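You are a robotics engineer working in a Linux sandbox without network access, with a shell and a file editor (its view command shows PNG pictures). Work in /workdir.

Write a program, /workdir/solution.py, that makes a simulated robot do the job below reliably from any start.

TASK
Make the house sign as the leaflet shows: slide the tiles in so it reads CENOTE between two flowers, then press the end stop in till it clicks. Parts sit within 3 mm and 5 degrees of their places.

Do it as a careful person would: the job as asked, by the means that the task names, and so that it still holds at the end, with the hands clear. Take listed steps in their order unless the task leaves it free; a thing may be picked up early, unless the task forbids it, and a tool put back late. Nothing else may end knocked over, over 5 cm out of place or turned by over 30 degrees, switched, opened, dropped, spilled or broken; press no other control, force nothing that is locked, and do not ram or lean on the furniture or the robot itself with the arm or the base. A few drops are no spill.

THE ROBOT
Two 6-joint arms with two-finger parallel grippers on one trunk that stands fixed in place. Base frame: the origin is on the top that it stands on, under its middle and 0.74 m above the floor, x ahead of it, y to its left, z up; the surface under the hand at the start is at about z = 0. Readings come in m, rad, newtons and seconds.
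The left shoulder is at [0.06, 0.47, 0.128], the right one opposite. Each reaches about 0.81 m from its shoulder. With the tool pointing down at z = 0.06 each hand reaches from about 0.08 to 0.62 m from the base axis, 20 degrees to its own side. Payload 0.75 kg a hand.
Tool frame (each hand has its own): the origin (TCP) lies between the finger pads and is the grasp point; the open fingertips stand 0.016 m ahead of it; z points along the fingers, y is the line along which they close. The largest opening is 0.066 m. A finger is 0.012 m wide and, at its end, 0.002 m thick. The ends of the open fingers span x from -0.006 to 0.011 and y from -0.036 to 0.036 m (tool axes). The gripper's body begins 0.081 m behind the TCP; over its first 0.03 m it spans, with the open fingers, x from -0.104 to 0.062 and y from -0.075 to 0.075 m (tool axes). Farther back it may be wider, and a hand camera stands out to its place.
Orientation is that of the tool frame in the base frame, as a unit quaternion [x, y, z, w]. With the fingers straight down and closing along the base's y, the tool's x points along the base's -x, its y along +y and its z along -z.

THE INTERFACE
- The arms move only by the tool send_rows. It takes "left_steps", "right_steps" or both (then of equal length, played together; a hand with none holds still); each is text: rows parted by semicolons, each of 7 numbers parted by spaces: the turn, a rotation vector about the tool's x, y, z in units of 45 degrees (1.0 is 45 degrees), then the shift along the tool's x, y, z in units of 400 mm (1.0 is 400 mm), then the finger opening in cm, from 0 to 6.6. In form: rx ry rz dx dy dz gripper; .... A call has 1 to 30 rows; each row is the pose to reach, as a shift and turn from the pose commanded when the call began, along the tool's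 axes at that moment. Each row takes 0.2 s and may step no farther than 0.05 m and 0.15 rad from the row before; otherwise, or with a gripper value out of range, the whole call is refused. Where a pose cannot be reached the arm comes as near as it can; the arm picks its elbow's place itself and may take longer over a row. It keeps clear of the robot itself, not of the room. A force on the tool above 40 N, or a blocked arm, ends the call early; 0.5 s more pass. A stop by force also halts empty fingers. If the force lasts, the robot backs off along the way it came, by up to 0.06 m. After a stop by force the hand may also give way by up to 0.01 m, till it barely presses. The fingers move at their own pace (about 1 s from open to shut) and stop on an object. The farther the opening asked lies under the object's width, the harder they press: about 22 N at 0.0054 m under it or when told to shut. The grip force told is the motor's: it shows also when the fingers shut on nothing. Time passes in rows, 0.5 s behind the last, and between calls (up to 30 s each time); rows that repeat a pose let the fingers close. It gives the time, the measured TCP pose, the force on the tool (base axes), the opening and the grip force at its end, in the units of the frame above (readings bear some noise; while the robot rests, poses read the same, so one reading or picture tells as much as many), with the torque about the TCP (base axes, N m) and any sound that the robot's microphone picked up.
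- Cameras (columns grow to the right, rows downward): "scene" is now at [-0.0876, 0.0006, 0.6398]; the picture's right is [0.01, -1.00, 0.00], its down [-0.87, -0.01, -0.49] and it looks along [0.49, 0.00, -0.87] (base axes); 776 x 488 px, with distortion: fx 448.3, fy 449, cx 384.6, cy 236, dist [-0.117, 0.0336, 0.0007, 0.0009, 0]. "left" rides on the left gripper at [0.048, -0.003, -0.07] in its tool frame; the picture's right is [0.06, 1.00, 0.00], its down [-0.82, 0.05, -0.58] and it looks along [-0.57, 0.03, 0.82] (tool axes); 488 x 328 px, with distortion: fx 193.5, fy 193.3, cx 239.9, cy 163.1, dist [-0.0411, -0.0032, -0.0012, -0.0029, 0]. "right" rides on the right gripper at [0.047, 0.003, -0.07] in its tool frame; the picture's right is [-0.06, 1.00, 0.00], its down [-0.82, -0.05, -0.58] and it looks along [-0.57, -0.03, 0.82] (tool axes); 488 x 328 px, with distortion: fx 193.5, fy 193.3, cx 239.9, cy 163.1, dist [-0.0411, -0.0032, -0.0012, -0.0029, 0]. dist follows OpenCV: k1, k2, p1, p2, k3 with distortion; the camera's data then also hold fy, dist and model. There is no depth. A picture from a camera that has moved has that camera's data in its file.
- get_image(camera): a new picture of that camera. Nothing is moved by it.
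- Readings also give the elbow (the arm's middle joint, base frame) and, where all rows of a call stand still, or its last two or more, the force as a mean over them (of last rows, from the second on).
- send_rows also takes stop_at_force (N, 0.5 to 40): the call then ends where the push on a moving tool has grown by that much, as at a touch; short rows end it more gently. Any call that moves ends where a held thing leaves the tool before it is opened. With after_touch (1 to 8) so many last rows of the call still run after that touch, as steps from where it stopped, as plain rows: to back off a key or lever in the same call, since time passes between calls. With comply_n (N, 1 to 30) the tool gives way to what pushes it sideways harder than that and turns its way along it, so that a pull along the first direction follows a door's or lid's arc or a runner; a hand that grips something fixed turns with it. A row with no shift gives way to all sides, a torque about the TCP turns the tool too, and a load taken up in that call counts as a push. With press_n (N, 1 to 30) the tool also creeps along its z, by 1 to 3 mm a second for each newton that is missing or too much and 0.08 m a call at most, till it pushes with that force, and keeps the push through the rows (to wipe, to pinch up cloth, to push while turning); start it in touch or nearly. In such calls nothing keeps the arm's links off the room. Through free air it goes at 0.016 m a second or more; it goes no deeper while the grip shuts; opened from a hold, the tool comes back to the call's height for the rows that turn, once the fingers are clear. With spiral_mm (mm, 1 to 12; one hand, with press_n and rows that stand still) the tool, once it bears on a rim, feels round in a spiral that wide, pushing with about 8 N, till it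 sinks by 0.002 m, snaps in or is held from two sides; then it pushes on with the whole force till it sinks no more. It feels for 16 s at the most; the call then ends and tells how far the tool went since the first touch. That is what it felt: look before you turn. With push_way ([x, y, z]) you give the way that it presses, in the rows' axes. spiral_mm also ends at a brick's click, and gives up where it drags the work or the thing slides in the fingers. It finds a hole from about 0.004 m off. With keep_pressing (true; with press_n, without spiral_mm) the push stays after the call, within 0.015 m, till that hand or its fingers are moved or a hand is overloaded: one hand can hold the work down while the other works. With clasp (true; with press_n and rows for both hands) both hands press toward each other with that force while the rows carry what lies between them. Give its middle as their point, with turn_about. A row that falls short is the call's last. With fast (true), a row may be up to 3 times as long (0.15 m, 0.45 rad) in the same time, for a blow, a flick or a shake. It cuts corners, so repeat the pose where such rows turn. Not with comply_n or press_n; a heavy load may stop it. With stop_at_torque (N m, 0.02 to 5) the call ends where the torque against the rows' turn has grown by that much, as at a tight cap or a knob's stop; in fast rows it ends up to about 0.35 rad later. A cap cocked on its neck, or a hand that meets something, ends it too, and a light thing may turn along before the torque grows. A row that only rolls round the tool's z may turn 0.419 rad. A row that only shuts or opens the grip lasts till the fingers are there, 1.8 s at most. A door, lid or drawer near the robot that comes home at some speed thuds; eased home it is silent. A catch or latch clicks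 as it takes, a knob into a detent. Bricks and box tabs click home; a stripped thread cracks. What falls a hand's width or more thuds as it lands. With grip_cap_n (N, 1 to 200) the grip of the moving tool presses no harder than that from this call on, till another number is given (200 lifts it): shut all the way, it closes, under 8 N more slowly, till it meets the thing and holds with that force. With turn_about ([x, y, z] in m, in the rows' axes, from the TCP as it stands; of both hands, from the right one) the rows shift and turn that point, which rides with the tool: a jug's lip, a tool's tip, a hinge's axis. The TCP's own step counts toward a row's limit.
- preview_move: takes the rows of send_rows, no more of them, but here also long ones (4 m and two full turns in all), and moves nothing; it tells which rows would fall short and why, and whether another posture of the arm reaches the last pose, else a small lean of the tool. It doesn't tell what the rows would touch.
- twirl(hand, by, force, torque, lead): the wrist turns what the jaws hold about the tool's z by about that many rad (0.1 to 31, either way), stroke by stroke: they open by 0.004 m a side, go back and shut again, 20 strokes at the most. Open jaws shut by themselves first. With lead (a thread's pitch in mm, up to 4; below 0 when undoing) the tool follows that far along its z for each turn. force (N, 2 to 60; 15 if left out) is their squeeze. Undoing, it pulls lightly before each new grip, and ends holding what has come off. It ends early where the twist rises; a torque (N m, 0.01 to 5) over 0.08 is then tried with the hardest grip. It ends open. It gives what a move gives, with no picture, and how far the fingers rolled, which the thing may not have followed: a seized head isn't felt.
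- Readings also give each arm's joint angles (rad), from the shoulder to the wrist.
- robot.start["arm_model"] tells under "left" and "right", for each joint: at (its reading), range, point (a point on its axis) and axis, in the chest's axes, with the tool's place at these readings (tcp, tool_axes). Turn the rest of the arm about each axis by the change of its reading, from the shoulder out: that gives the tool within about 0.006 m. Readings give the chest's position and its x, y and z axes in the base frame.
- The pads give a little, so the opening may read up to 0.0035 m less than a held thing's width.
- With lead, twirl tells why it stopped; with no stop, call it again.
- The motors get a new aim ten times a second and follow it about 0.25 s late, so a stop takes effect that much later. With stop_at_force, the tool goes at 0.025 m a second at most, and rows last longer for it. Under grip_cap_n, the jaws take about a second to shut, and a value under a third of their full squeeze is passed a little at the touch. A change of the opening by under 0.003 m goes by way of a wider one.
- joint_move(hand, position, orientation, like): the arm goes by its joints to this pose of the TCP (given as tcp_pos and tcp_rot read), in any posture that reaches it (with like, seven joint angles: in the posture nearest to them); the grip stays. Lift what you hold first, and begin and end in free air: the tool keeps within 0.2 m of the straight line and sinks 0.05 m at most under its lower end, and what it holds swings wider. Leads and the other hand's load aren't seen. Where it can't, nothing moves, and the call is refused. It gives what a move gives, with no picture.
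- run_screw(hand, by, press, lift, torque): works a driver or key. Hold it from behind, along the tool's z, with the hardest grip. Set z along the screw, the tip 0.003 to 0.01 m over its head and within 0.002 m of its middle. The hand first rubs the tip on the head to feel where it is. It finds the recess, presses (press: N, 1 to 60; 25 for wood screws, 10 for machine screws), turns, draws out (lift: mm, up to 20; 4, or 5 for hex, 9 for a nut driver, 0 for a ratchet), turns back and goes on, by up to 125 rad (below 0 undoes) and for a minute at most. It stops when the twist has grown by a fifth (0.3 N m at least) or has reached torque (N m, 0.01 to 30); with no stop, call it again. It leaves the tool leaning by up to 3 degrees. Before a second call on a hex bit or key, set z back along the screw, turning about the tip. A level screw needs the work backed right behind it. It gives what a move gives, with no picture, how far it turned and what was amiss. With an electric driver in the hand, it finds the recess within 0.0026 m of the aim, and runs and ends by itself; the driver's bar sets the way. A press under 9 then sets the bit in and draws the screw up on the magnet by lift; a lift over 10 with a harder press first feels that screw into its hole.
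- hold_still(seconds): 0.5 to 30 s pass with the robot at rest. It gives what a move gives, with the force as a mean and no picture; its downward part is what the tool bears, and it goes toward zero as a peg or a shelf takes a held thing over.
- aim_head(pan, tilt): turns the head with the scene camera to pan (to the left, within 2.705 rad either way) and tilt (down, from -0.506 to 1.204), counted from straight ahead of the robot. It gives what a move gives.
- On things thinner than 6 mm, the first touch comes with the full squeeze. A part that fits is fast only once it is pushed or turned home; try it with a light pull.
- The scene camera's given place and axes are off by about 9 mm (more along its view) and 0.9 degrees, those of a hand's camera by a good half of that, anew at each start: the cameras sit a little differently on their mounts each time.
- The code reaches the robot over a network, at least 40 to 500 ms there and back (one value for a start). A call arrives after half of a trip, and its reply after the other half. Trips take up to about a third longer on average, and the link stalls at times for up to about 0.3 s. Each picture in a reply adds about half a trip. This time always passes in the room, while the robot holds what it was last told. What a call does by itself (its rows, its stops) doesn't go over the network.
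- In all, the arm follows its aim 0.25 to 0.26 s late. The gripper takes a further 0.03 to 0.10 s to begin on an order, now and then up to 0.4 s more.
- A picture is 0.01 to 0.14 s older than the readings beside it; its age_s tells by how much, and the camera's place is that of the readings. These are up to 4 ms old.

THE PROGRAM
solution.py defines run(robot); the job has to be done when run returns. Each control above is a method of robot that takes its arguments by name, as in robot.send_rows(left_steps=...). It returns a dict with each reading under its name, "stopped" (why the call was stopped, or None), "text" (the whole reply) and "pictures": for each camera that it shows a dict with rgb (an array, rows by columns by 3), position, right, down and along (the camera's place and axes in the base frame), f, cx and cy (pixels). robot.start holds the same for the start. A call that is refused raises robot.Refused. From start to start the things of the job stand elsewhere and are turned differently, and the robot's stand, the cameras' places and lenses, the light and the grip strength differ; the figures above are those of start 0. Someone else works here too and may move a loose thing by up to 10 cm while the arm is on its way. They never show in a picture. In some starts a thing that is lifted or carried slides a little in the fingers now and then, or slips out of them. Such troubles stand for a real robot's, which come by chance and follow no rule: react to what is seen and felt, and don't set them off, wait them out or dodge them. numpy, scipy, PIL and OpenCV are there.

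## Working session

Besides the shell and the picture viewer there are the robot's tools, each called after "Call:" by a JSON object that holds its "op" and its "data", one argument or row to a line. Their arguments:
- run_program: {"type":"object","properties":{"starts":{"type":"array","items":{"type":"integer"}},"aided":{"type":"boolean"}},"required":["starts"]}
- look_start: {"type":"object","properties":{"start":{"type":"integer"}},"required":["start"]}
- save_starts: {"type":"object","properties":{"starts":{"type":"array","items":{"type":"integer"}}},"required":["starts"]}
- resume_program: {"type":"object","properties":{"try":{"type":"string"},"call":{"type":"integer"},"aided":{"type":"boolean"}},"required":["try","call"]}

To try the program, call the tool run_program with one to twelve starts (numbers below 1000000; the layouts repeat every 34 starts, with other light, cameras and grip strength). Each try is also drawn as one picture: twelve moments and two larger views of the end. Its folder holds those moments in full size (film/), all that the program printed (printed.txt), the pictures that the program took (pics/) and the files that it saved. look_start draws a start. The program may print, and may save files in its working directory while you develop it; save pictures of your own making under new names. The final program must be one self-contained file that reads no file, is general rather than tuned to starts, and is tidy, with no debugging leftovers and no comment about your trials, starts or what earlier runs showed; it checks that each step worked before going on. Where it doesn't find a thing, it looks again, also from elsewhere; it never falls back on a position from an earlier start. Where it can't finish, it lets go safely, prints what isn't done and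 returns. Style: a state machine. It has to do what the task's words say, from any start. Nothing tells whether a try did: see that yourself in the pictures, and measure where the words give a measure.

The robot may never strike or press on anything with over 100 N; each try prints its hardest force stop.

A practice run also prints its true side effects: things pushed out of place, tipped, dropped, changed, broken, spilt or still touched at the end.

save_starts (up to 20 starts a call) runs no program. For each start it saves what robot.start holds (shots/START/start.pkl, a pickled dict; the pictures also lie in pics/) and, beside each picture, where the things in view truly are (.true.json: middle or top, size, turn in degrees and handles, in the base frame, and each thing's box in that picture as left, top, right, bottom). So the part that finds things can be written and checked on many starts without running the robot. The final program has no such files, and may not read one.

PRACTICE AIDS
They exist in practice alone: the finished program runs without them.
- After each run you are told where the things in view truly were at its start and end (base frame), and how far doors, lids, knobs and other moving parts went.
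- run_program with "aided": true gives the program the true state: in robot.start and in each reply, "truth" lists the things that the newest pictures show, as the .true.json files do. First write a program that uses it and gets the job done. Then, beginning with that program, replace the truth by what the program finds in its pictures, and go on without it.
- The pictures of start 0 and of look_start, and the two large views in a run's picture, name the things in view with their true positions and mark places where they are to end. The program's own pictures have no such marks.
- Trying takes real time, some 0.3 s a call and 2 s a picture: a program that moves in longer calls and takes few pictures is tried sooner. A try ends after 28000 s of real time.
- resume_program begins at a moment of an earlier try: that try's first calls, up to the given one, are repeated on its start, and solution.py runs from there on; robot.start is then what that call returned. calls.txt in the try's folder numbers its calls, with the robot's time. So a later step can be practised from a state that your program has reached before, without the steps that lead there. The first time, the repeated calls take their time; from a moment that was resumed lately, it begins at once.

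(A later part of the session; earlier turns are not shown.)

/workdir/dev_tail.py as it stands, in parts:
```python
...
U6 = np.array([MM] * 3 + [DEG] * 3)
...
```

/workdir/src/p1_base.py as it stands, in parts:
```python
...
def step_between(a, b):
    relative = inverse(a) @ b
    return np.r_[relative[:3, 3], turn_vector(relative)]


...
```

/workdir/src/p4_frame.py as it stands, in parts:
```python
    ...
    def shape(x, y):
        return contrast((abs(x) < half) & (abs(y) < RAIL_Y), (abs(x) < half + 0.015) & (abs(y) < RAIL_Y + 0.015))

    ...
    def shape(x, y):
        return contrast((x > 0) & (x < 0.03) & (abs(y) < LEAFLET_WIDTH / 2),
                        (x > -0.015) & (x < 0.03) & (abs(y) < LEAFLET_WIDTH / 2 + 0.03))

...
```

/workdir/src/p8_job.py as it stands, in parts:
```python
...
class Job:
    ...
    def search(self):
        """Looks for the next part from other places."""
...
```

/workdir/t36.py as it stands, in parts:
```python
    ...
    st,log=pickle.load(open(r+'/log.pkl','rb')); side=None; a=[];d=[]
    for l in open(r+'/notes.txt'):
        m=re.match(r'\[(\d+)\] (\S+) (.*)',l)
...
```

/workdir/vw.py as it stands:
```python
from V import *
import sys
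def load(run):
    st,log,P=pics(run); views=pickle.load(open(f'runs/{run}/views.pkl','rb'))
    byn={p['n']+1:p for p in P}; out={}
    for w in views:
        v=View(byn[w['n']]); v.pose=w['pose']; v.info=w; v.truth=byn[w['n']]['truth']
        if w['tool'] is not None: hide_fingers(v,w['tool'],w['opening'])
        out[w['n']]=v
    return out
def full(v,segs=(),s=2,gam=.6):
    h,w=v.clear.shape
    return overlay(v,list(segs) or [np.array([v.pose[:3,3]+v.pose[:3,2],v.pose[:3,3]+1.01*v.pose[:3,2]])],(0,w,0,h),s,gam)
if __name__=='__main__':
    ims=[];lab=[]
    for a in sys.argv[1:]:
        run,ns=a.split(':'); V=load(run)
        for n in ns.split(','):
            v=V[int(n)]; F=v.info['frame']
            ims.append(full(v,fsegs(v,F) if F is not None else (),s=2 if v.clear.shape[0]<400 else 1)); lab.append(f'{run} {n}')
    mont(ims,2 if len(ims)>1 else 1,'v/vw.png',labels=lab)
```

Call:
{"op": "run_program", "data": {
  "starts": [20,13,16,19],
  "aided": true
}}

```text
start 20: the program ran to its end; ended at 617 s after 326 calls; force stops 0; side effects: none; picture: runs/016_start20/film.png
truly, at the start (base frame, m): iron sign frame middle [0.217, 0.004, 0.01], turned -68.0 degrees; flower tile middle [0.432, -0.162, 0.015], turned -89.0 degrees; letter tile middle [0.455, 0.07, 0.016], turned -90.0 degrees; letter tile middle [0.455, -0.33, 0.016], turned 90.0 degrees; letter tile middle [0.404, 0.304, 0.004], turned -55.0 degrees; letter tile middle [0.455, -0.09, 0.016], turned -90.0 degrees; letter tile middle [0.459, 0.173, 0.016], turned 93.0 degrees; letter tile middle [0.45, -0.019, 0.016], turned -93.0 degrees; flower tile middle [0.452, -0.245, 0.016], turned -94.0 degrees; end stop middle [0.323, -0.312, 0.013], turned -95.0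 degrees; leaflet middle [0.624, -0.119, 0.133], turned -91.0 degrees
truly, at the end (base frame, m): iron sign frame middle [0.217, 0.004, 0.01], turned -68.0 degrees; flower tile middle [0.258, -0.128, 0.014], turned -68.0 degrees; letter tile middle [0.149, 0.139, 0.014], turned -68.0 degrees; letter tile middle [0.167, 0.094, 0.014], turned -68.0 degrees; letter tile middle [0.185, 0.05, 0.014], turned -68.0 degrees; letter tile middle [0.203, 0.006, 0.014], turned -68.0 degrees; letter tile middle [0.221, -0.039, 0.014], turned -68.0 degrees; letter tile middle [0.24, -0.083, 0.014], turned -68.0 degrees; flower tile middle [0.131, 0.183, 0.014], turned -68.0 degrees; end stop middle [0.269, -0.159, 0.015], turned -69.0 degrees
Done: the sign reads CENOTE between two flowers and the end stop has clicked home.

start 13: the program ran to its end; ended at 689 s after 317 calls; force stops 0; side effects: none; picture: runs/016_start13/film.png
truly, at the start (base frame, m): iron sign frame middle [0.201, -0.057, 0.01], turned -77.0 degrees; flower tile middle [0.461, -0.179, 0.016], turned -87.0 degrees; letter tile middle [0.453, 0.058, 0.016], turned -90.0 degrees; letter tile middle [0.458, -0.325, 0.016], turned 92.0 degrees; letter tile middle [0.456, 0.22, 0.016], turned -87.0 degrees; letter tile middle [0.455, -0.085, 0.016], turned -79.0 degrees; letter tile middle [0.387, 0.129, 0.011], turned 85.0 degrees; letter tile middle [0.455, -0.01, 0.016], turned -90.0 degrees; flower tile middle [0.455, -0.25, 0.016], turned -90.0 degrees; end stop middle [0.3, -0.38, 0.017], turned -90.0 degrees; leaflet middle [0.649, -0.105, 0.133], turned -92.0 degrees
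truly, at the end (base frame, m): iron sign frame middle [0.201, -0.057, 0.01], turned -77.0 degrees; flower tile middle [0.145, 0.133, 0.014], turned -77.0 degrees; letter tile middle [0.155, 0.087, 0.014], turned -77.0 degrees; letter tile middle [0.166, 0.04, 0.014], turned -77.0 degrees; letter tile middle [0.177, -0.007, 0.014], turned -77.0 degrees; letter tile middle [0.188, -0.054, 0.014], turned -77.0 degrees; letter tile middle [0.198, -0.101, 0.014], turned -77.0 degrees; letter tile middle [0.209, -0.147, 0.014], turned -77.0 degrees; flower tile middle [0.22, -0.194, 0.014], turned -77.0 degrees; end stop middle [0.226, -0.227, 0.015], turned -77.0 degrees
Done: the sign reads CENOTE between two flowers and the end stop has clicked home.

start 16: the program ran to its end; ended at 795 s after 361 calls; force stops 0; side effects: none; picture: runs/016_start16/film.png
truly, at the start (base frame, m): iron sign frame middle [0.158, -0.099, 0.01], turned -88.0 degrees; flower tile middle [0.404, -0.225, 0.016], turned -87.0 degrees; letter tile middle [0.403, 0.022, 0.016], turned -93.0 degrees; letter tile middle [0.403, -0.383, 0.016], turned 93.0 degrees; letter tile middle [0.31, 0.257, 0.004], turned -61.0 degrees; letter tile middle [0.406, -0.137, 0.016], turned -92.0 degrees; letter tile middle [0.402, 0.132, 0.016], turned 92.0 degrees; letter tile middle [0.409, -0.07, 0.016], turned -93.0 degrees; flower tile middle [0.406, -0.305, 0.016], turned -89.0 degrees; end stop middle [0.296, -0.334, 0.013], turned 40.0 degrees; leaflet middle [0.593, -0.175, 0.133], turned -88.0 degrees
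truly, at the end (base frame, m): iron sign frame middle [0.159, -0.1, 0.01], turned -88.0 degrees; flower tile middle [0.151, -0.239, 0.014], turned -88.0 degrees; letter tile middle [0.142, 0.049, 0.014], turned -88.0 degrees; letter tile middle [0.149, -0.191, 0.014], turned -88.0 degrees; letter tile middle [0.145, -0.047, 0.014], turned -88.0 degrees; letter tile middle [0.146, -0.095, 0.014], turned -88.0 degrees; letter tile middle [0.147, -0.143, 0.014], turned -88.0 degrees; letter tile middle [0.143, 0.001, 0.014], turned -88.0 degrees; flower tile middle [0.14, 0.097, 0.014], turned -88.0 degrees; end stop middle [0.152, -0.272, 0.015], turned 92.0 degrees
fetch_tile: tile N is not where it was
pass_tile: the left arm stopped short (stopped in row 12 (left hand): the held thing left the tool; the commanded pose is now the measured one)
lay_tile: the tile does not lie flat in the mouth
push_tile: the tile does not lie in the channel
lay_tile: the right arm stopped short (stopped in row 14 (right hand): the held thing left the tool; the commanded pose is now the measured one)
pass_tile: the left arm stopped short (stopped in row 9 (left hand): the held thing left the tool; the commanded pose is now the measured one)
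lay_tile: the right arm stopped short (stopped in row 13 (right hand): the held thing left the tool; the commanded pose is now the measured one)
Done: the sign reads CENOTE between two flowers and the end stop has clicked home.

start 19: the program ran to its end; ended at 832 s after 419 calls; force stops 0; side effects: none; picture: runs/016_start19/film.png
truly, at the start (base frame, m): iron sign frame middle [0.183, -0.05, 0.01], turned 98.0 degrees; flower tile middle [0.448, -0.168, 0.016], turned -93.0 degrees; letter tile middle [0.451, 0.077, 0.016], turned -90.0 degrees; letter tile middle [0.452, -0.331, 0.016], turned 91.0 degrees; letter tile middle [0.4, 0.223, 0.013], turned -97.0 degrees; letter tile middle [0.455, -0.09, 0.016], turned -90.0 degrees; letter tile middle [0.461, 0.142, 0.016], turned 89.0 degrees; letter tile middle [0.433, -0.002, 0.015], turned -87.0 degrees; flower tile middle [0.415, -0.253, 0.015], turned -89.0 degrees; end stop middle [0.3, -0.38, 0.017], turned -90.0 degrees; leaflet middle [0.666, -0.087, 0.133], turned -95.0 degrees
truly, at the end (base frame, m): iron sign frame middle [0.183, -0.05, 0.01], turned 98.0 degrees; flower tile middle [0.223, -0.244, 0.014], turned 98.0 degrees; letter tile middle [0.216, -0.197, 0.014], turned 98.0 degrees; letter tile middle [0.209, -0.149, 0.014], turned 98.0 degrees; letter tile middle [0.203, -0.102, 0.014], turned 98.0 degrees; letter tile middle [0.196, -0.054, 0.014], turned 98.0 degrees; letter tile middle [0.189, -0.006, 0.014], turned 98.0 degrees; letter tile middle [0.183, 0.041, 0.014], turned 98.0 degrees; flower tile middle [0.177, 0.089, 0.014], turned -82.0 degrees; end stop middle [0.171, 0.121, 0.015], turned 98.0 degrees
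pass_tile: the right arm stopped short (stopped in row 12 (right hand): the held thing left the tool; the commanded pose is now the measured one)
lay_tile: the left arm stopped short (stopped in row 9 (left hand): the held thing left the tool; the commanded pose is now the measured one)
lay_tile: the left arm stopped short (stopped in row 13 (left hand): the held thing left the tool; the commanded pose is now the measured one)
lay_tile: the left arm stopped short (stopped in row 5 (left hand): the held thing left the tool; the commanded pose is now the measured one)
Done: the sign reads CENOTE between two flowers and the end stop has clicked home.
```

```bash
cd /workdir; grep -A3 -B4 "dragged" runs/016_start*/notes.txt | cut -c1-150 | sed 's/runs.016_//; s/notes.txt//' | head -40; for s in 20 13 16 19; do echo "--- $s"; awk '/== fetch_stop/{p=1} p' runs/016_start$s/notes.txt | grep "== \|down\|felt\|pressed\|check\|plan\|TROUBLE\|TEXT" | sed "s/  */ /g" | cut -c1-150 | tail -16; done
```

```text
start20/-[120] plan N 3.45 left [0. 0. 0.] True
start20/-[124] spot N 1.00 1.00 [-0.36  2.51 -2.7  -1.1   0.33  0.24]
start20/-[125] grasp miss [ -0.91  -1.02 -10.9 ] 20.90
start20/-[126] == free_tile 3 left 254.30
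start20/:[132] dragged [-0.23 15.86  0.54  2.2  -0.73  0.14] 11.30
start20/-[134] == fetch_tile 3 left 267.30
start20/-[134] plan N 3.42 left [0. 0. 0.] True
start20/-[136] spot N 0.99 1.00 [-7.76 -2.6  -0.17 -0.79 -0.11  0.01]
--- 20
[295] == fetch_stop 8 right 567.10
[295] plan stop 0.30 right 0 0.00 1 [ 268.04 -154.5 19.43 0. 0. -67.32]
[301] == insert_stop 8 right 577.60
[311] down [-0.31 0.58 4.47 0.23 0.13 0.11]
[315] == check_stop 8 right 598.10
[318] check 0.97054785 [ 0.33 1.79 0.98 -0.08 -0.25 1.43] False
[318] == press_stop 8 right 601.30
[321] TEXT None ['heard: snap']
[321] pressed 0.00 1.16 [-0.14 0.27 19.16] [-1.9, -2.2, -0.4] True
[322] == check_stop 8 right 609.90
[325] check 0.9724156 [ 0.33 1.11 0.67 -0.07 -0.09 0.99] True
[325] == finish 8 right 612.40
[326] == report 8 right 616.80
--- 13
[286] == fetch_stop 8 right 629.60
[286] plan stop 0.29 right 0 0.00 1 [ 222.79 -225.38 19.36 0. 0. -76.71]
[293] == insert_stop 8 right 643.40
[303] down [ 0.2 0.7 2.96 -0.11 0.11 0.02]
[306] == check_stop 8 right 667.40
[309] check 0.963613 [ 0.6 2.7 0.36 -0.27 -0.22 1.16] False
[309] == press_stop 8 right 670.60
[312] TEXT None ['heard: snap']
[312] pressed 0.00 0.41 [-0.72 0.59 18.41] [0.9, 4.1, 1.2] True
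[313] == check_stop 8 right 680.60
[316] check 0.9461182 [ 0.83 2.38 1.27 -0.28 -0.08 0.93] True
[316] == finish 8 right 683.70
[317] == report 8 right 688.40
--- 16
[340] == fetch_stop 8 right 745.70
[340] plan stop 0.45 right 0 0.00 1 [ 142.44 -268.17 19.93 0. 0. -88.52]
[347] == insert_stop 8 right 761.00
[353] down [-1.12 1.23 6.57 -0.05 0.44 -0.11]
[354] TEXT stopped in row 5 (right hand): it sank and bears again, or is held from two sides; the commanded pose is now the measured one ['the right t
[354] felt [ 2.16 1.67 -1.62 0.57 1.57 -0.01]
[357] == check_stop 8 right 786.80
[360] check 0.96466833 [ 0.18 1.1 2.03 -0.07 0.89 1.37] True
[360] == finish 8 right 790.20
[361] == report 8 right 794.60
--- 19
[378] == rest_stop 8 right 749.60
[384] down [-3.1 1.47 0.96 0.27 0.28 0.16]
[387] == inspect_stop 8 right 766.80
[389] == fetch_stop 8 right 768.70
[389] plan stop 0.38 left 0 0.00 2 [170.79 119.19 19.54 0. 0. -82.24]
[397] == insert_stop 8 left 795.70
[405] down [-0.61 -0. 3.16 -0.08 0.05 0. ]
[408] == check_stop 8 left 813.70
[411] check 0.96737283 [-0.42 -2.59 0.23 0.23 -0.37 0.44] False
[411] == press_stop 8 left 816.30
[414] TEXT None ['heard: snap']
[414] pressed 0.00 0.06 [-0.8 -0.31 18.07] [1.1, -2.9, 0.0] True
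[415] == check_stop 8 left 824.50
[418] check 0.9568704 [-0.38 -1.94 1.07 0.22 -0.25 0.37] True
[418] == finish 8 left 827.10
[419] == report 8 left 831.50
```

```bash
cd /workdir && grep -n -B14 -A3 "TROUBLE the tile does not lie" runs/016_start16/notes.txt | sed "s/'//g; s/  */ /g" | cut -c1-170 | head -70
```

```text
167-[129] plan N 3.76 right [0. 8. 0.] False
168-[131] spot N 0.99 1.00 [ 1.29 -2.65 -0.11 -0.98 0.3 0.13]
169-[132] grasp miss [-1.85 1.06 0.9 ] 2.10
170-[134] gripped 47.00 29.90
171-[134] == lay_tile 3 right 301.10
172-[136] held 0.98 [-0.08 -0.22 -0.97 -0.76 -0.05 -0.12]
173-[136] landmark 0.00 [ 1.39 -1. 3.27 0. 0. 5.04]
174-[136] frame {rim: (0, 0.0), end: (1, 0.0), slot: (30, 0.73), lip: (23, 0.87)} [-0.07 0.05 -0.41 -0.01 -0.02 0.25]
175-[138] held 0.98 [ 0.01 0.01 -0.04 0.04 -0.16 -0.01]
176-[138] refined [-0.03 0.21 0.05 0. 0. -0.01]
177-[141] above [-0.33 1.06 7.96 -0.11 0. -0.21]
178-[144] down [-2.1 3.12 0.06 0.4 0.53 0.16] 5.00
179-[147] held 0.99 [-0.05 -1.1 -0.08 1.51 -0.51 0.21]
180-[147] laid [-1.94 3.53 0.17 1.9 0.03 0.36] tip [40.08 6.9 1.51]
181:[147] TROUBLE the tile does not lie flat in the mouth
182-[147] == recover 3 right 323.00
183-[150] == survey 3 right 327.50
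184-[152] in line T -393.44 264.06 False False
--
193-T [394.15 131.8 20.62 -0.22 -0.19 91.48] 
194-O [ 397.58 -136.15 19.72 0.32 0.07 -92.05] 
195-* [ 397.74 -225.95 16.93 0.11 0.17 -87.26] 
196-N [ 146.44 -302.11 21.9 2.13 -2.87 -87.39] 
197-E [ 399.52 -386.64 13.38 -0.62 0.27 93.09] 
198-end stop [ 285.91 -332.32 19. -0.08 0.03 -140.63]
199-[152] == choose 3 right 331.40
200-[152] == fetch_tile 3 right 331.40
201-[152] plan N 1.94 right [ 0. -16. 0.] False
202-[154] spot N 0.99 1.00 [ 5.05 -0.14 -3.45 -0.63 0.09 -0.63]
203-[154] == push_tile 3 right 341.40
204-[155] frame {rim: (67, 0.51), end: (40, 0.9), slot: (32, 0.38), lip: (56, 0.62)} [10.03 0.77 -4.94 0.04 0.29 0.46]
205-[155] spot N 0.99 1.00 [ 0.11 -0.14 -0.1 2.57 -0.35 0.02]
206-[155] in channel [28.67 1.47 4.62 2.57 -0.35 -0.15]
207:[155] TROUBLE the tile does not lie in the channel
208-[155] == recover 3 right 341.40
209-[155] == survey 3 right 341.40
210-[157] in line T -402.71 263.23 False False
```

Call:
{"op": "run_program", "data": {
  "starts": [34,35,36,37,38,39,40,41,42,44,46],
  "aided": true
}}

```text
start 34: the program ran to its end; ended at 616 s after 329 calls; force stops 0; side effects: none; picture: runs/017_start34/film.png
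truly, at the start (base frame, m): iron sign frame middle [0.22, 0.114, 0.01], turned -102.0 degrees; flower tile middle [0.41, -0.122, 0.016], turned -85.0 degrees; letter tile middle [0.405, 0.12, 0.016], turned -90.0 degrees; letter tile middle [0.404, -0.272, 0.016], turned 97.0 degrees; letter tile middle [0.405, 0.283, 0.016], turned -85.0 degrees; letter tile middle [0.405, -0.04, 0.016], turned -90.0 degrees; letter tile middle [0.41, 0.201, 0.016], turned 91.0 degrees; letter tile middle [0.406, 0.033, 0.016], turned -85.0 degrees; flower tile middle [0.428, -0.194, 0.015], turned -90.0 degrees; end stop middle [0.25, -0.33, 0.017], turned -90.0 degrees; leaflet middle [0.612, -0.042, 0.133], turned -96.0 degrees
truly, at the end (base frame, m): iron sign frame middle [0.221, 0.113, 0.01], turned -102.0 degrees; flower tile middle [0.25, 0.309, 0.014], turned -102.0 degrees; letter tile middle [0.24, 0.262, 0.014], turned -102.0 degrees; letter tile middle [0.19, 0.027, 0.014], turned -102.0 degrees; letter tile middle [0.221, 0.168, 0.014], turned -102.0 degrees; letter tile middle [0.21, 0.121, 0.014], turned -102.0 degrees; letter tile middle [0.2, 0.074, 0.014], turned -102.0 degrees; letter tile middle [0.231, 0.215, 0.014], turned -102.0 degrees; flower tile middle [0.18, -0.02, 0.014], turned -102.0 degrees; end stop middle [0.173, -0.052, 0.015], turned -102.0 degrees
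push_tile: the tile does not lie in the channel
Done: the sign reads CENOTE between two flowers and the end stop has clicked home.

start 35: the program ran to its end; ended at 643 s after 349 calls; force stops 0; side effects: none; picture: runs/017_start35/film.png
truly, at the start (base frame, m): iron sign frame middle [0.203, -0.025, 0.01], turned -74.0 degrees; flower tile middle [0.399, -0.12, 0.016], turned -90.0 degrees; letter tile middle [0.409, 0.126, 0.016], turned -93.0 degrees; letter tile middle [0.401, -0.266, 0.016], turned 89.0 degrees; letter tile middle [0.385, 0.338, 0.013], turned -94.0 degrees; letter tile middle [0.405, -0.04, 0.016], turned -90.0 degrees; letter tile middle [0.408, 0.206, 0.016], turned 94.0 degrees; letter tile middle [0.405, 0.035, 0.016], turned -96.0 degrees; flower tile middle [0.401, -0.194, 0.016], turned -89.0 degrees; end stop middle [0.25, -0.33, 0.017], turned -90.0 degrees; leaflet middle [0.635, -0.007, 0.133], turned -93.0 degrees
truly, at the end (base frame, m): iron sign frame middle [0.203, -0.025, 0.01], turned -74.0 degrees; flower tile middle [0.23, -0.161, 0.014], turned -74.0 degrees; letter tile middle [0.149, 0.115, 0.014], turned -74.0 degrees; letter tile middle [0.163, 0.069, 0.014], turned -74.0 degrees; letter tile middle [0.176, 0.023, 0.014], turned -74.0 degrees; letter tile middle [0.19, -0.023, 0.014], turned -74.0 degrees; letter tile middle [0.204, -0.069, 0.014], turned -74.0 degrees; letter tile middle [0.217, -0.115, 0.014], turned -74.0 degrees; flower tile middle [0.135, 0.161, 0.014], turned -74.0 degrees; end stop middle [0.239, -0.193, 0.015], turned -74.0 degrees
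Done: the sign reads CENOTE between two flowers and the end stop has clicked home.

start 36: the program ran to its end; ended at 716 s after 387 calls; force stops 0; side effects: none; picture: runs/017_start36/film.png
truly, at the start (base frame, m): iron sign frame middle [0.202, -0.064, 0.01], turned 97.0 degrees; flower tile middle [0.418, -0.167, 0.016], turned -91.0 degrees; letter tile middle [0.457, 0.064, 0.016], turned -90.0 degrees; letter tile middle [0.432, -0.316, 0.015], turned 88.0 degrees; letter tile middle [0.322, 0.252, 0.004], turned -61.0 degrees; letter tile middle [0.393, -0.099, 0.012], turned -86.0 degrees; letter tile middle [0.455, 0.15, 0.016], turned 90.0 degrees; letter tile middle [0.463, -0.007, 0.016], turned -90.0 degrees; flower tile middle [0.452, -0.238, 0.016], turned -92.0 degrees; end stop middle [0.3, -0.38, 0.017], turned -90.0 degrees; leaflet middle [0.636, -0.144, 0.133], turned -89.0 degrees
truly, at the end (base frame, m): iron sign frame middle [0.203, -0.068, 0.01], turned 97.0 degrees; flower tile middle [0.198, 0.071, 0.014], turned 97.0 degrees; letter tile middle [0.235, -0.215, 0.014], turned 97.0 degrees; letter tile middle [0.204, 0.023, 0.014], turned 97.0 degrees; letter tile middle [0.223, -0.12, 0.014], turned 97.0 degrees; letter tile middle [0.216, -0.072, 0.014], turned 97.0 degrees; letter tile middle [0.21, -0.024, 0.014], turned 97.0 degrees; letter tile middle [0.229, -0.167, 0.014], turned 97.0 degrees; flower tile middle [0.241, -0.262, 0.014], turned 97.0 degrees; end stop middle [0.193, 0.104, 0.015], turned 97.0 degrees
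search: 'E' is not in sight
Done: the sign reads CENOTE between two flowers and the end stop has clicked home.

start 37: the program ran to its end; ended at 599 s after 337 calls; force stops 0; side effects: none; picture: runs/017_start37/film.png
truly, at the start (base frame, m): iron sign frame middle [0.195, 0.04, 0.01], turned 73.0 degrees; flower tile middle [0.405, -0.12, 0.016], turned -90.0 degrees; letter tile middle [0.411, 0.136, 0.016], turned -90.0 degrees; letter tile middle [0.402, -0.28, 0.016], turned 83.0 degrees; letter tile middle [0.405, 0.28, 0.016], turned -90.0 degrees; letter tile middle [0.399, -0.035, 0.016], turned -92.0 degrees; letter tile middle [0.405, 0.2, 0.016], turned 90.0 degrees; letter tile middle [0.403, 0.053, 0.016], turned -84.0 degrees; flower tile middle [0.403, -0.191, 0.016], turned -99.0 degrees; end stop middle [0.25, -0.33, 0.017], turned -90.0 degrees; leaflet middle [0.6, 0.028, 0.133], turned -85.0 degrees
truly, at the end (base frame, m): iron sign frame middle [0.195, 0.04, 0.01], turned 73.0 degrees; flower tile middle [0.147, -0.153, 0.014], turned 73.0 degrees; letter tile middle [0.162, -0.107, 0.014], turned 73.0 degrees; letter tile middle [0.234, 0.122, 0.014], turned 73.0 degrees; letter tile middle [0.191, -0.015, 0.014], turned 73.0 degrees; letter tile middle [0.205, 0.03, 0.014], turned 73.0 degrees; letter tile middle [0.22, 0.076, 0.014], turned 73.0 degrees; letter tile middle [0.176, -0.061, 0.014], turned 73.0 degrees; flower tile middle [0.249, 0.168, 0.014], turned 73.0 degrees; end stop middle [0.258, 0.2, 0.015], turned -107.0 degrees
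Done: the sign reads CENOTE between two flowers and the end stop has clicked home.

start 38: the program ran to its end; ended at 618 s after 358 calls; force stops 0; side effects: none; picture: runs/017_start38/film.png
truly, at the start (base frame, m): iron sign frame middle [0.209, -0.076, 0.01], turned -101.0 degrees; flower tile middle [0.399, -0.215, 0.016], turned -88.0 degrees; letter tile middle [0.404, 0.036, 0.016], turned -89.0 degrees; letter tile middle [0.405, -0.38, 0.016], turned 96.0 degrees; letter tile middle [0.399, 0.235, 0.014], turned -91.0 degrees; letter tile middle [0.4, -0.139, 0.016], turned -95.0 degrees; letter tile middle [0.406, 0.137, 0.016], turned 81.0 degrees; letter tile middle [0.404, -0.056, 0.016], turned -90.0 degrees; flower tile middle [0.399, -0.29, 0.016], turned -94.0 degrees; end stop middle [0.323, -0.415, 0.013], turned -7.0 degrees; leaflet middle [0.598, -0.01, 0.133], turned -88.0 degrees
truly, at the end (base frame, m): iron sign frame middle [0.209, -0.076, 0.01], turned -101.0 degrees; flower tile middle [0.171, -0.209, 0.014], turned -101.0 degrees; letter tile middle [0.225, 0.074, 0.014], turned -101.0 degrees; letter tile middle [0.179, -0.161, 0.014], turned -101.0 degrees; letter tile middle [0.207, -0.02, 0.014], turned -101.0 degrees; letter tile middle [0.198, -0.067, 0.014], turned -101.0 degrees; letter tile middle [0.189, -0.114, 0.014], turned -101.0 degrees; letter tile middle [0.216, 0.027, 0.014], turned -101.0 degrees; flower tile middle [0.234, 0.121, 0.014], turned -101.0 degrees; end stop middle [0.164, -0.241, 0.015], turned -101.0 degrees
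Done: the sign reads CENOTE between two flowers and the end stop has clicked home.

start 39: the program ran to its end; ended at 702 s after 334 calls; force stops 0; side effects: none; picture: runs/017_start39/film.png
truly, at the start (base frame, m): iron sign frame middle [0.18, -0.007, 0.01], turned -102.0 degrees; flower tile middle [0.355, -0.117, 0.016], turned -90.0 degrees; letter tile middle [0.356, 0.134, 0.016], turned -89.0 degrees; letter tile middle [0.35, -0.312, 0.016], turned 92.0 degrees; letter tile middle [0.355, 0.28, 0.016], turned -90.0 degrees; letter tile middle [0.355, -0.04, 0.016], turned -90.0 degrees; letter tile middle [0.355, 0.2, 0.016], turned 90.0 degrees; letter tile middle [0.355, 0.04, 0.016], turned -90.0 degrees; flower tile middle [0.36, -0.24, 0.016], turned -90.0 degrees; end stop middle [0.265, -0.326, 0.013], turned 30.0 degrees; leaflet middle [0.532, 0.081, 0.133], turned -85.0 degrees
truly, at the end (base frame, m): iron sign frame middle [0.18, -0.007, 0.01], turned -102.0 degrees; flower tile middle [0.209, 0.189, 0.014], turned -102.0 degrees; letter tile middle [0.199, 0.142, 0.014], turned -102.0 degrees; letter tile middle [0.189, 0.095, 0.014], turned -102.0 degrees; letter tile middle [0.18, 0.048, 0.014], turned -102.0 degrees; letter tile middle [0.17, 0.001, 0.014], turned -102.0 degrees; letter tile middle [0.16, -0.046, 0.014], turned -102.0 degrees; letter tile middle [0.15, -0.093, 0.014], turned -102.0 degrees; flower tile middle [0.14, -0.14, 0.014], turned -102.0 degrees; end stop middle [0.133, -0.172, 0.015], turned -102.0 degrees
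lay_tile: the right arm stopped short (stopped in row 11 (right hand): the held thing left the tool; the commanded pose is now the measured one)
lay_tile: the right arm stopped short (stopped in row 9 (right hand): the held thing left the tool; the commanded pose is now the measured one)
Done: the sign reads CENOTE between two flowers and the end stop has clicked home.

start 40: the program ran to its end; ended at 593 s after 338 calls; force stops 0; side effects: none; picture: runs/017_start40/film.png
truly, at the start (base frame, m): iron sign frame middle [0.22, -0.093, 0.01], turned -104.0 degrees; flower tile middle [0.408, -0.169, 0.016], turned -94.0 degrees; letter tile middle [0.405, 0.07, 0.016], turned -90.0 degrees; letter tile middle [0.405, -0.33, 0.016], turned 90.0 degrees; letter tile middle [0.273, 0.237, 0.004], turned -84.0 degrees; letter tile middle [0.41, -0.088, 0.016], turned -92.0 degrees; letter tile middle [0.407, 0.136, 0.016], turned 91.0 degrees; letter tile middle [0.405, -0.01, 0.016], turned -90.0 degrees; flower tile middle [0.405, -0.25, 0.016], turned -90.0 degrees; end stop middle [0.25, -0.38, 0.017], turned -90.0 degrees; leaflet middle [0.586, -0.02, 0.133], turned -92.0 degrees
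truly, at the end (base frame, m): iron sign frame middle [0.221, -0.093, 0.01], turned -104.0 degrees; flower tile middle [0.256, 0.103, 0.014], turned -104.0 degrees; letter tile middle [0.244, 0.056, 0.014], turned -104.0 degrees; letter tile middle [0.233, 0.009, 0.014], turned -104.0 degrees; letter tile middle [0.222, -0.037, 0.014], turned -104.0 degrees; letter tile middle [0.21, -0.084, 0.014], turned -104.0 degrees; letter tile middle [0.199, -0.13, 0.014], turned -104.0 degrees; letter tile middle [0.187, -0.177, 0.014], turned -104.0 degrees; flower tile middle [0.175, -0.224, 0.014], turned -104.0 degrees; end stop middle [0.167, -0.256, 0.015], turned -104.0 degrees
lay_tile: the right arm stopped short (stopped in row 12 (right hand): the held thing left the tool; the commanded pose is now the measured one)
Done: the sign reads CENOTE between two flowers and the end stop has clicked home.

start 41: the program ran to its end; ended at 593 s after 339 calls; force stops 0; side effects: none; picture: runs/017_start41/film.png
truly, at the start (base frame, m): iron sign frame middle [0.21, -0.043, 0.01], turned -76.0 degrees; flower tile middle [0.456, -0.158, 0.016], turned -89.0 degrees; letter tile middle [0.458, 0.072, 0.016], turned -90.0 degrees; letter tile middle [0.455, -0.33, 0.016], turned 90.0 degrees; letter tile middle [0.455, 0.215, 0.016], turned -88.0 degrees; letter tile middle [0.458, -0.082, 0.016], turned -86.0 degrees; letter tile middle [0.455, 0.15, 0.016], turned 90.0 degrees; letter tile middle [0.45, -0.003, 0.016], turned -91.0 degrees; flower tile middle [0.455, -0.25, 0.016], turned -90.0 degrees; end stop middle [0.37, -0.387, 0.013], turned 20.0 degrees; leaflet middle [0.684, -0.015, 0.133], turned -89.0 degrees
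truly, at the end (base frame, m): iron sign frame middle [0.21, -0.043, 0.01], turned -76.0 degrees; flower tile middle [0.233, -0.179, 0.014], turned -76.0 degrees; letter tile middle [0.161, 0.099, 0.014], turned -76.0 degrees; letter tile middle [0.173, 0.053, 0.014], turned -76.0 degrees; letter tile middle [0.185, 0.007, 0.014], turned -76.0 degrees; letter tile middle [0.197, -0.04, 0.014], turned -76.0 degrees; letter tile middle [0.209, -0.086, 0.014], turned -76.0 degrees; letter tile middle [0.221, -0.133, 0.014], turned -76.0 degrees; flower tile middle [0.149, 0.146, 0.014], turned -76.0 degrees; end stop middle [0.241, -0.212, 0.015], turned 105.0 degrees
lay_tile: the right arm stopped short (stopped in row 12 (right hand): the held thing left the tool; the commanded pose is now the measured one)
Done: the sign reads CENOTE between two flowers and the end stop has clicked home.

start 42: the program ran to its end; ended at 919 s after 403 calls; force stops 0; side effects: none; picture: runs/017_start42/film.png
truly, at the start (base frame, m): iron sign frame middle [0.181, 0.012, 0.01], turned 79.0 degrees; flower tile middle [0.461, -0.077, 0.012], turned -86.0 degrees; letter tile middle [0.401, 0.184, 0.016], turned -90.0 degrees; letter tile middle [0.409, -0.225, 0.016], turned 98.0 degrees; letter tile middle [0.324, 0.387, 0.01], turned -93.0 degrees; letter tile middle [0.409, 0.011, 0.016], turned -86.0 degrees; letter tile middle [0.412, 0.273, 0.016], turned 90.0 degrees; letter tile middle [0.4, 0.089, 0.016], turned -85.0 degrees; flower tile middle [0.445, -0.148, 0.015], turned -87.0 degrees; end stop middle [0.302, -0.27, 0.015], turned -76.0 degrees; leaflet middle [0.639, -0.026, 0.133], turned -88.0 degrees
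truly, at the end (base frame, m): iron sign frame middle [0.182, 0.01, 0.01], turned 78.0 degrees; flower tile middle [0.222, 0.143, 0.014], turned -102.0 degrees; letter tile middle [0.163, -0.139, 0.014], turned 78.0 degrees; letter tile middle [0.213, 0.096, 0.014], turned 78.0 degrees; letter tile middle [0.183, -0.045, 0.014], turned 78.0 degrees; letter tile middle [0.193, 0.002, 0.014], turned 78.0 degrees; letter tile middle [0.203, 0.049, 0.014], turned 78.0 degrees; letter tile middle [0.173, -0.092, 0.014], turned 78.0 degrees; flower tile middle [0.153, -0.186, 0.014], turned 78.0 degrees; end stop middle [0.229, 0.175, 0.015], turned 79.0 degrees
lay_tile: the frame is not where it was
lay_tile: the tile does not lie flat in the mouth
lay_tile: the left arm stopped short (stopped in row 12 (left hand): the held thing left the tool; the commanded pose is now the measured one)
lay_tile: the left arm stopped short (stopped in row 9 (left hand): the held thing left the tool; the commanded pose is now the measured one)
Done: the sign reads CENOTE between two flowers and the end stop has clicked home.

start 44: the program ran to its end; ended at 995 s after 468 calls; force stops 0; side effects: none; picture: runs/017_start44/film.png
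truly, at the start (base frame, m): iron sign frame middle [0.224, -0.091, 0.01], turned 64.0 degrees; flower tile middle [0.458, -0.174, 0.016], turned -96.0 degrees; letter tile middle [0.447, 0.057, 0.016], turned -88.0 degrees; letter tile middle [0.455, -0.337, 0.016], turned 86.0 degrees; letter tile middle [0.449, 0.239, 0.016], turned -88.0 degrees; letter tile middle [0.447, -0.077, 0.016], turned -90.0 degrees; letter tile middle [0.459, 0.167, 0.016], turned 94.0 degrees; letter tile middle [0.455, -0.01, 0.016], turned -90.0 degrees; flower tile middle [0.458, -0.266, 0.016], turned -92.0 degrees; end stop middle [0.355, -0.391, 0.007], turned 158.0 degrees; leaflet middle [0.667, -0.031, 0.133], turned -97.0 degrees
truly, at the end (base frame, m): iron sign frame middle [0.224, -0.091, 0.01], turned 64.0 degrees; flower tile middle [0.296, 0.027, 0.014], turned 64.0 degrees; letter tile middle [0.169, -0.231, 0.014], turned 64.0 degrees; letter tile middle [0.191, -0.188, 0.014], turned 64.0 degrees; letter tile middle [0.212, -0.145, 0.014], turned 64.0 degrees; letter tile middle [0.232, -0.102, 0.014], turned 64.0 degrees; letter tile middle [0.254, -0.059, 0.014], turned 64.0 degrees; letter tile middle [0.275, -0.016, 0.014], turned 64.0 degrees; flower tile middle [0.148, -0.275, 0.014], turned 64.0 degrees; end stop middle [0.31, 0.057, 0.015], turned 64.0 degrees
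pass_tile: the right arm stopped short (stopped in row 10 (right hand): the held thing left the tool; the commanded pose is now the measured one)
pass_tile: the right arm stopped short (stopped in row 17 (right hand): the held thing left the tool; the commanded pose is now the measured one)
lay_tile: the left arm stopped short (stopped in row 11 (left hand): the held thing left the tool; the commanded pose is now the measured one)
Done: the sign reads CENOTE between two flowers and the end stop has clicked home.

start 46: the program ran to its end; ended at 600 s after 308 calls; force stops 0; side effects: none; picture: runs/017_start46/film.png
truly, at the start (base frame, m): iron sign frame middle [0.224, -0.12, 0.01], turned -78.0 degrees; flower tile middle [0.405, -0.22, 0.016], turned -90.0 degrees; letter tile middle [0.405, 0.02, 0.016], turned -90.0 degrees; letter tile middle [0.364, -0.43, 0.015], turned 89.0 degrees; letter tile middle [0.287, 0.268, 0.004], turned -81.0 degrees; letter tile middle [0.403, -0.13, 0.016], turned -93.0 degrees; letter tile middle [0.405, 0.1, 0.016], turned 90.0 degrees; letter tile middle [0.405, -0.06, 0.016], turned -90.0 degrees; flower tile middle [0.405, -0.3, 0.016], turned -90.0 degrees; end stop middle [0.25, -0.43, 0.017], turned -90.0 degrees; leaflet middle [0.574, -0.073, 0.133], turned -92.0 degrees
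truly, at the end (base frame, m): iron sign frame middle [0.225, -0.119, 0.01], turned -78.0 degrees; flower tile middle [0.243, -0.256, 0.014], turned -77.0 degrees; letter tile middle [0.18, 0.025, 0.014], turned -77.0 degrees; letter tile middle [0.232, -0.209, 0.014], turned -77.0 degrees; letter tile middle [0.201, -0.069, 0.014], turned -77.0 degrees; letter tile middle [0.211, -0.116, 0.014], turned -77.0 degrees; letter tile middle [0.222, -0.163, 0.014], turned -77.0 degrees; letter tile middle [0.19, -0.022, 0.014], turned -77.0 degrees; flower tile middle [0.169, 0.072, 0.014], turned -77.0 degrees; end stop middle [0.249, -0.289, 0.015], turned -78.0 degrees
push_tile: the tile does not lie in the channel
Done: the sign reads CENOTE between two flowers and the end stop has clicked home.
```

```bash
cd /workdir && ls runs/017_start34; cat runs/017_start34/printed.txt | head; ls runs/017_start34/film | head -20; ls runs/017_start34/pics | tail -4
```

```text
calls.txt
film
film.png
log.pkl
moves.pkl
notes.txt
pics
printed.txt
solution.py
views.pkl
push_tile: the tile does not lie in the channel
Done: the sign reads CENOTE between two flowers and the end stop has clicked home.
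00_0s.png
01_23s.png
02_65s.png
03_87s.png
04_114s.png
05_146s.png
06_207s.png
07_259s.png
08_321s.png
09_396s.png
10_525s.png
11_616s.png
363_left.json
363_left.png
372_left.json
372_left.png
```

```bash
cd /workdir && for s in 34 46 42; do echo "--- $s"; grep -B13 "TROUBLE the tile does not lie\|TROUBLE the frame" runs/017_start$s/notes.txt | sed "s/'//g; s/  */ /g" | cut -c1-150; done
```

```text
--- 34
[177] above [ 1.59 0.44 10.34 0.24 -0.28 0.05]
[180] down [ 0.91 -0.67 0.24 -0. -0.18 0. ] 0.80
[183] held 0.99 [ 0.39 -0.21 -1.6 1.15 1.27 -0.04]
[183] laid [ 1.08 -0.82 -1.66 1.15 1.1 -0.04] tip [42.73 -0.36 -1.3 ]
[183] == slide_tile 5 left 333.20
[184] shove 0.00 -0.06 0.71 [3.2, -18.0, 1.3]
[185] shove 0.33 0.04 0.32 [0.1, -1.9, -1.3]
[186] shove 0.67 0.64 1.70 [-0.7, 1.8, -1.8]
[189] shove 1.00 2.99 2.44 [1.6, -7.0, 0.2]
[190] == push_tile 5 left 348.00
[191] frame {rim: (37, 0.97), end: (27, 1.0), slot: (32, 0.56), lip: (67, 0.75)} [-3.25 0.56 -2.15 0.07 0.42 0.09]
[191] spot T 0.99 0.86 [ 2.9 -0.49 -1.46 0.97 2.71 -0.33]
[191] in channel [-24.85 -1.01 0.69 0.97 2.71 -0.42]
[191] TROUBLE the tile does not lie in the channel
--- 46
[66] above [-0.11 0.43 9.62 -0.09 0.36 0.07]
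[69] down [-0.62 1.43 -0.03 0.38 0.1 -0.11] 0.00
[72] held 0.98 [-0.59 -0.07 -0.62 -0.47 0.26 0.09]
[72] laid [-0.92 1.62 -0.45 -0.08 0.39 -0.25] tip [41.49 1.87 2.65]
[72] == slide_tile 1 right 147.30
[73] shove 0.00 0.05 0.10 [2.4, 1.1, 0.0]
[74] shove 0.33 2.01 0.01 [-1.4, -2.4, 0.8]
[75] shove 0.67 1.63 0.29 [-3.4, -6.7, -1.8]
[76] shove 1.00 1.88 -0.22 [-2.1, -4.3, 0.9]
[77] == push_tile 1 right 159.20
[78] frame {rim: (130, 0.95), end: (22, 1.0), slot: (32, 1.0), lip: (89, 0.91)} [-0.93 0.49 -0.2 -0.08 0.48 -0.07]
[78] spot C 0.99 0.87 [ 2.28 0.61 -0.19 0.56 2.74 -0.83]
[78] in channel [-27.79 0.09 0.01 0.56 2.74 -0.76]
[78] TROUBLE the tile does not lie in the channel
--- 42
[45] refined [ 0.53 -0.11 0.33 0. 0. -0.02]
[48] above [ 0.8 -0.67 8.39 -0.21 -0.24 0.21]
[51] down [ 0.71 -0.32 1.32 -0.1 -0.34 0.05] -1.50
[54] held 0.94 [-0.08 0.1 -1.75 0.07 0.8 -0.04]
[54] laid [ 1.03 -0.13 0.56 -0.02 0.46 0.02] tip [-116.21 0.76 12.55]
[55] == fetch_tile 0 right 127.20
[55] plan * 0.21 left [ -0. -0. -180.] False
[59] spot * 0.99 1.00 [ 2.83 1.88 2.2 0.3 -0.26 -0.19]
[60] grasp miss [-0.49 -0.55 0.85] -1.20
[61] gripped 47.10 30.10
[61] == lay_tile 0 left 145.00
[63] held 0.91 [-0.06 0.19 0.3 0.48 -0.35 -0.16]
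[63] frame {rim: (2, 1.0), end: (0, 0.0), slot: (19, 0.89), lip: (1, 0.0)} [ 0.44 -0.04 -1.33 0.08 -0. 0.36]
[63] TROUBLE the frame is not where it was
--
[71] plan * 0.49 left [ -0. -0. -180.] False
[73] spot * 0.99 0.99 [-1.68 1.7 6.46 2.13 0.07 0.12]
[74] grasp miss [-0.94 -0.23 0.94] -0.30
[75] gripped 47.20 30.00
[75] == lay_tile 0 left 182.20
[77] held 0.92 [-0.06 -0.03 0.33 0.37 -0.33 -0.01]
[77] frame {rim: (3, 0.0), end: (0, 0.0), slot: (16, 0.75), lip: (22, 0.64)} [ 0.63 -5.23 -0.04 -0. -0. 0.01]
[79] held 0.92 [-0. -0. 0.01 0.05 0.04 -0.01]
[79] refined [ 0.08 -0.01 -0.03 0. 0. -0.01]
[79] above [-0.04 -0.21 8.7 0.1 -0.01 -0.12]
[82] down [-0.94 -0.61 2.24 -0.32 0.26 0. ] 10.90
[85] held 0.94 [ 0.38 0.84 -0.03 -1.63 -0.76 0.11]
[85] laid [-0.98 -0.82 2.39 -2.07 -0.29 0.12] tip [40.58 -2.71 1.16]
[85] TROUBLE the tile does not lie flat in the mouth
```

```bash
cd /workdir && python vw.py 017_start42:63,77 && python - <<'E'
import cv2
im=cv2.imread('/workdir/v/vw.png'); print(im.shape); cv2.imwrite('/workdir/v/vw.png',cv2.resize(im,None,fx=1400/im.shape[1],fy=1400/im.shape[1],interpolation=cv2.INTER_AREA))
E
python - <<'E'
import sys; sys.path.insert(0,'/workdir')
from vw import *
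for run,n in (('017_start34',191),('017_start46',78),('017_start42',63),('017_start42',77),('017_start42',85)):
    v=load(run)[n]; print(run,n,step_between(np.eye(4),v.info['frame'])/U6,[(t['name'][:6],t['centre'],t['yaw'],t['tilt']) for t in v.truth if t['centre'][0]<.3])
E
```

```text
(656, 1952, 3)
017_start34 191 [ 166.35  -46.74    9.61   -0.     -0.   -102.09] [('iron s', [0.22, 0.114, 0.01], -102.0, 0), ('flower', [0.23, 0.216, 0.014], -102.0, 0), ('letter', [0.219, 0.17, 0.014], -102.0, 0), ('letter', [0.199, 0.076, 0.014], -102.0, 0), ('letter', [0.188, 0.029, 0.014], -102.0, 0), ('letter', [0.176, -0.025, 0.014], -103.0, 0), ('letter', [0.209, 0.123, 0.014], -102.0, 0), ('end st', [0.25, -0.33, 0.017], -90.0, 0)]
017_start46 78 [ 251.73 -290.64   11.18    0.      0.    -77.5 ] [('iron s', [0.224, -0.119, 0.01], -78.0, 0), ('letter', [0.243, -0.262, 0.014], -78.0, 0), ('letter', [0.287, 0.268, 0.004], -81.0, 0), ('flower', [0.231, -0.206, 0.014], -78.0, 0), ('end st', [0.25, -0.43, 0.017], -90.0, 0)]
017_start42 63 [230.11 180.29  11.48   0.     0.    78.18] [('iron s', [0.181, 0.012, 0.01], 79.0, 0), ('flower', [0.235, 0.22, 0.038], 78.0, 1)]
017_start42 77 [230.12 180.24  11.6    0.     0.    78.14] [('iron s', [0.181, 0.012, 0.01], 79.0, 0), ('flower', [0.236, 0.218, 0.04], 78.0, 0)]
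017_start42 85 [230.12 180.24  11.6    0.     0.    78.14] [('iron s', [0.181, 0.012, 0.01], 79.0, 0), ('flower', [0.242, 0.216, 0.016], 79.0, 3)]
```

View /workdir/v/vw.png

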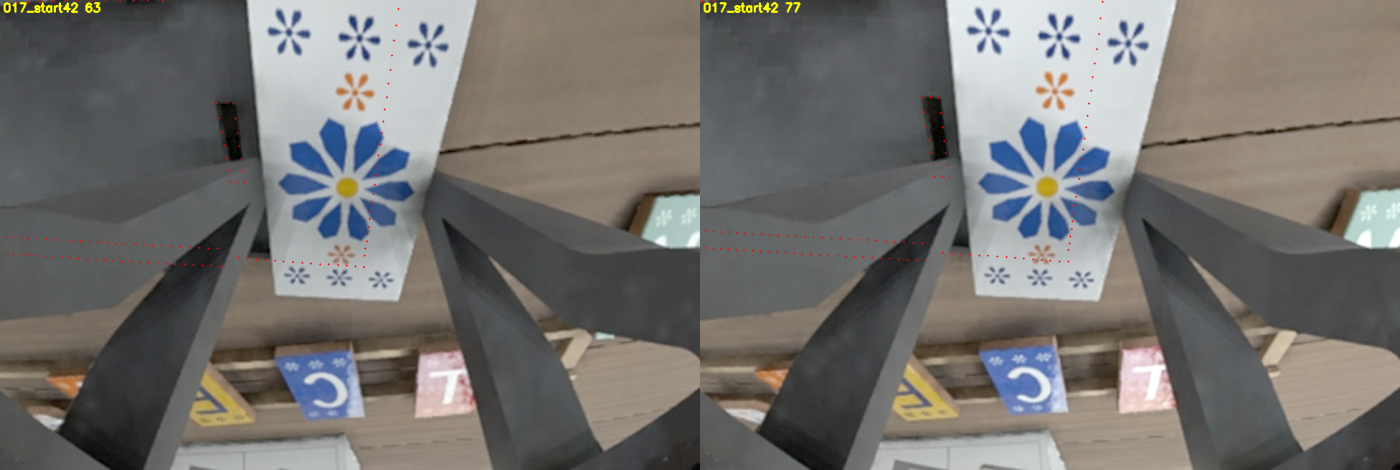

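```bash
cd /workdir && cat > t38.py <<'E'
import glob,re,sys,numpy as np
for r in sorted(glob.glob('runs/01[467]_start*')):
    out=[];st=None;lm=False
    for l in open(r+'/notes.txt'):
        m=re.match(r'\[(\d+)\] (\S+) (.*)',l)
        if not m: continue
        if m[2]=='==': st=m[3].split()[0]; lm=0
        if m[2]=='plan' and not m[3].startswith('stop'):
            v=[float(x) for x in re.search(r'\[(.*)\]',m[3])[1].split()]; p=v[1] if abs(v[2])<90 else v[0]/1.57
        if m[2]=='landmark': lm=float(m[3].split()[0])>.7
        if m[2]=='frame' and st=='lay_tile':
            d=eval(m[3][:m[3].index('}')+1]); out.append('%s%d%s'%('L' if lm else '',d['rim'][0]*d['rim'][1]+d['lip'][0]*d['lip'][1],'(%d)'%p if abs(p)>1 else ''))
    print(r[5:],' '.join(out))
E
python t38.py; cat stats.py
```

```text
014_start11 30 L75(15) L29 L28 L30 L31 L50 L27
014_start13 91 L94 L84 L95 L90 L94 L77(16) L89
014_start14 91 L71 L62 62 L56 L65 L88(8) L83
014_start16 63 L32 L40 L44 L24 L27 L39 L50 L50 L52 L57 L57 L52 L51 L27
014_start18 74 L86 L69(15) L84 L73 L70 L70 L75
014_start19 85 L89 L86 L91 L66 L89 L69
014_start20 54 L27 L38(-8)
014_start21 25 L23 L32 L26 L6(16) L20 L24 L25
014_start23 34 L27 L33 L29 L30 L26 L25 L24 L35 L35 L37 L25 L43
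014_start24 47 L58 L77 L81 L19 L24 L60 L39
014_start26 67 L79 L76 L44 L41 L80 L66(8) L63
014_start9 30 L28 L29 L25 L31 L26 L26 L48 L51 L25
016_start13 88 L92 L87 L93 L90 L95 L80(15) L98
016_start16 46 L23(8) L27 20(8) L56(-8) L44(-8) L72(-16) L37(-8) L25
016_start19 70 L88 L70 L88 L74 L70 L66(23) L71 L71
016_start20 51 L30 L36(-8) L30 L37 L29 L62(8) L64
017_start34 25 L71 L62 L59 L23 L8 L44 L36
017_start35 26 L30 L48 L25 L20 L27 L54(15) L31
017_start36 56 L62 L73(23) L82 L35 L26 L23 L19
017_start37 70 L79 L79 L81 L54(15) L69 L67 L67
017_start38 92 L85(15) L76 L79 L80 L82 L84 L85
017_start39 39 L29 L37 L22 L27 L46 L29 L28
017_start40 32 L11 L31 L5 L27 L28 L25 L33
017_start41 77 L75 L74 L74 L69 L76 L82(31) L76
017_start42 2 14 42 L47 L44 L46 L2 L0 L0 L40
017_start44 25 L64 L67 L21 L27 L43(23) L19
017_start46 64 L79(15) L63 L36 L51 L29 L61 L66
import sys,re,glob,numpy as np
np.set_printoptions(precision=2,suppress=True,linewidth=200)
for key in ('grasp miss','above','down','laid','in channel'):
    R=[]
    for f in glob.glob(f'runs/{sys.argv[1]}_start*/notes.txt'):
        st=''
        for l in open(f):
            if '== ' in l: st=l.split()[2]
            m=re.match(r'\[\d+\] '+key+r' \[([^\]]*)\]',l)
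            if m and st in('fetch_tile','lay_tile','push_tile'): R.append([float(x) for x in m[1].split()])
    R=np.array(R); print(key,len(R),'\n p2 ',np.percentile(R,2,0),'\n p50',np.median(R,0),'\n p98',np.percentile(R,98,0))
```

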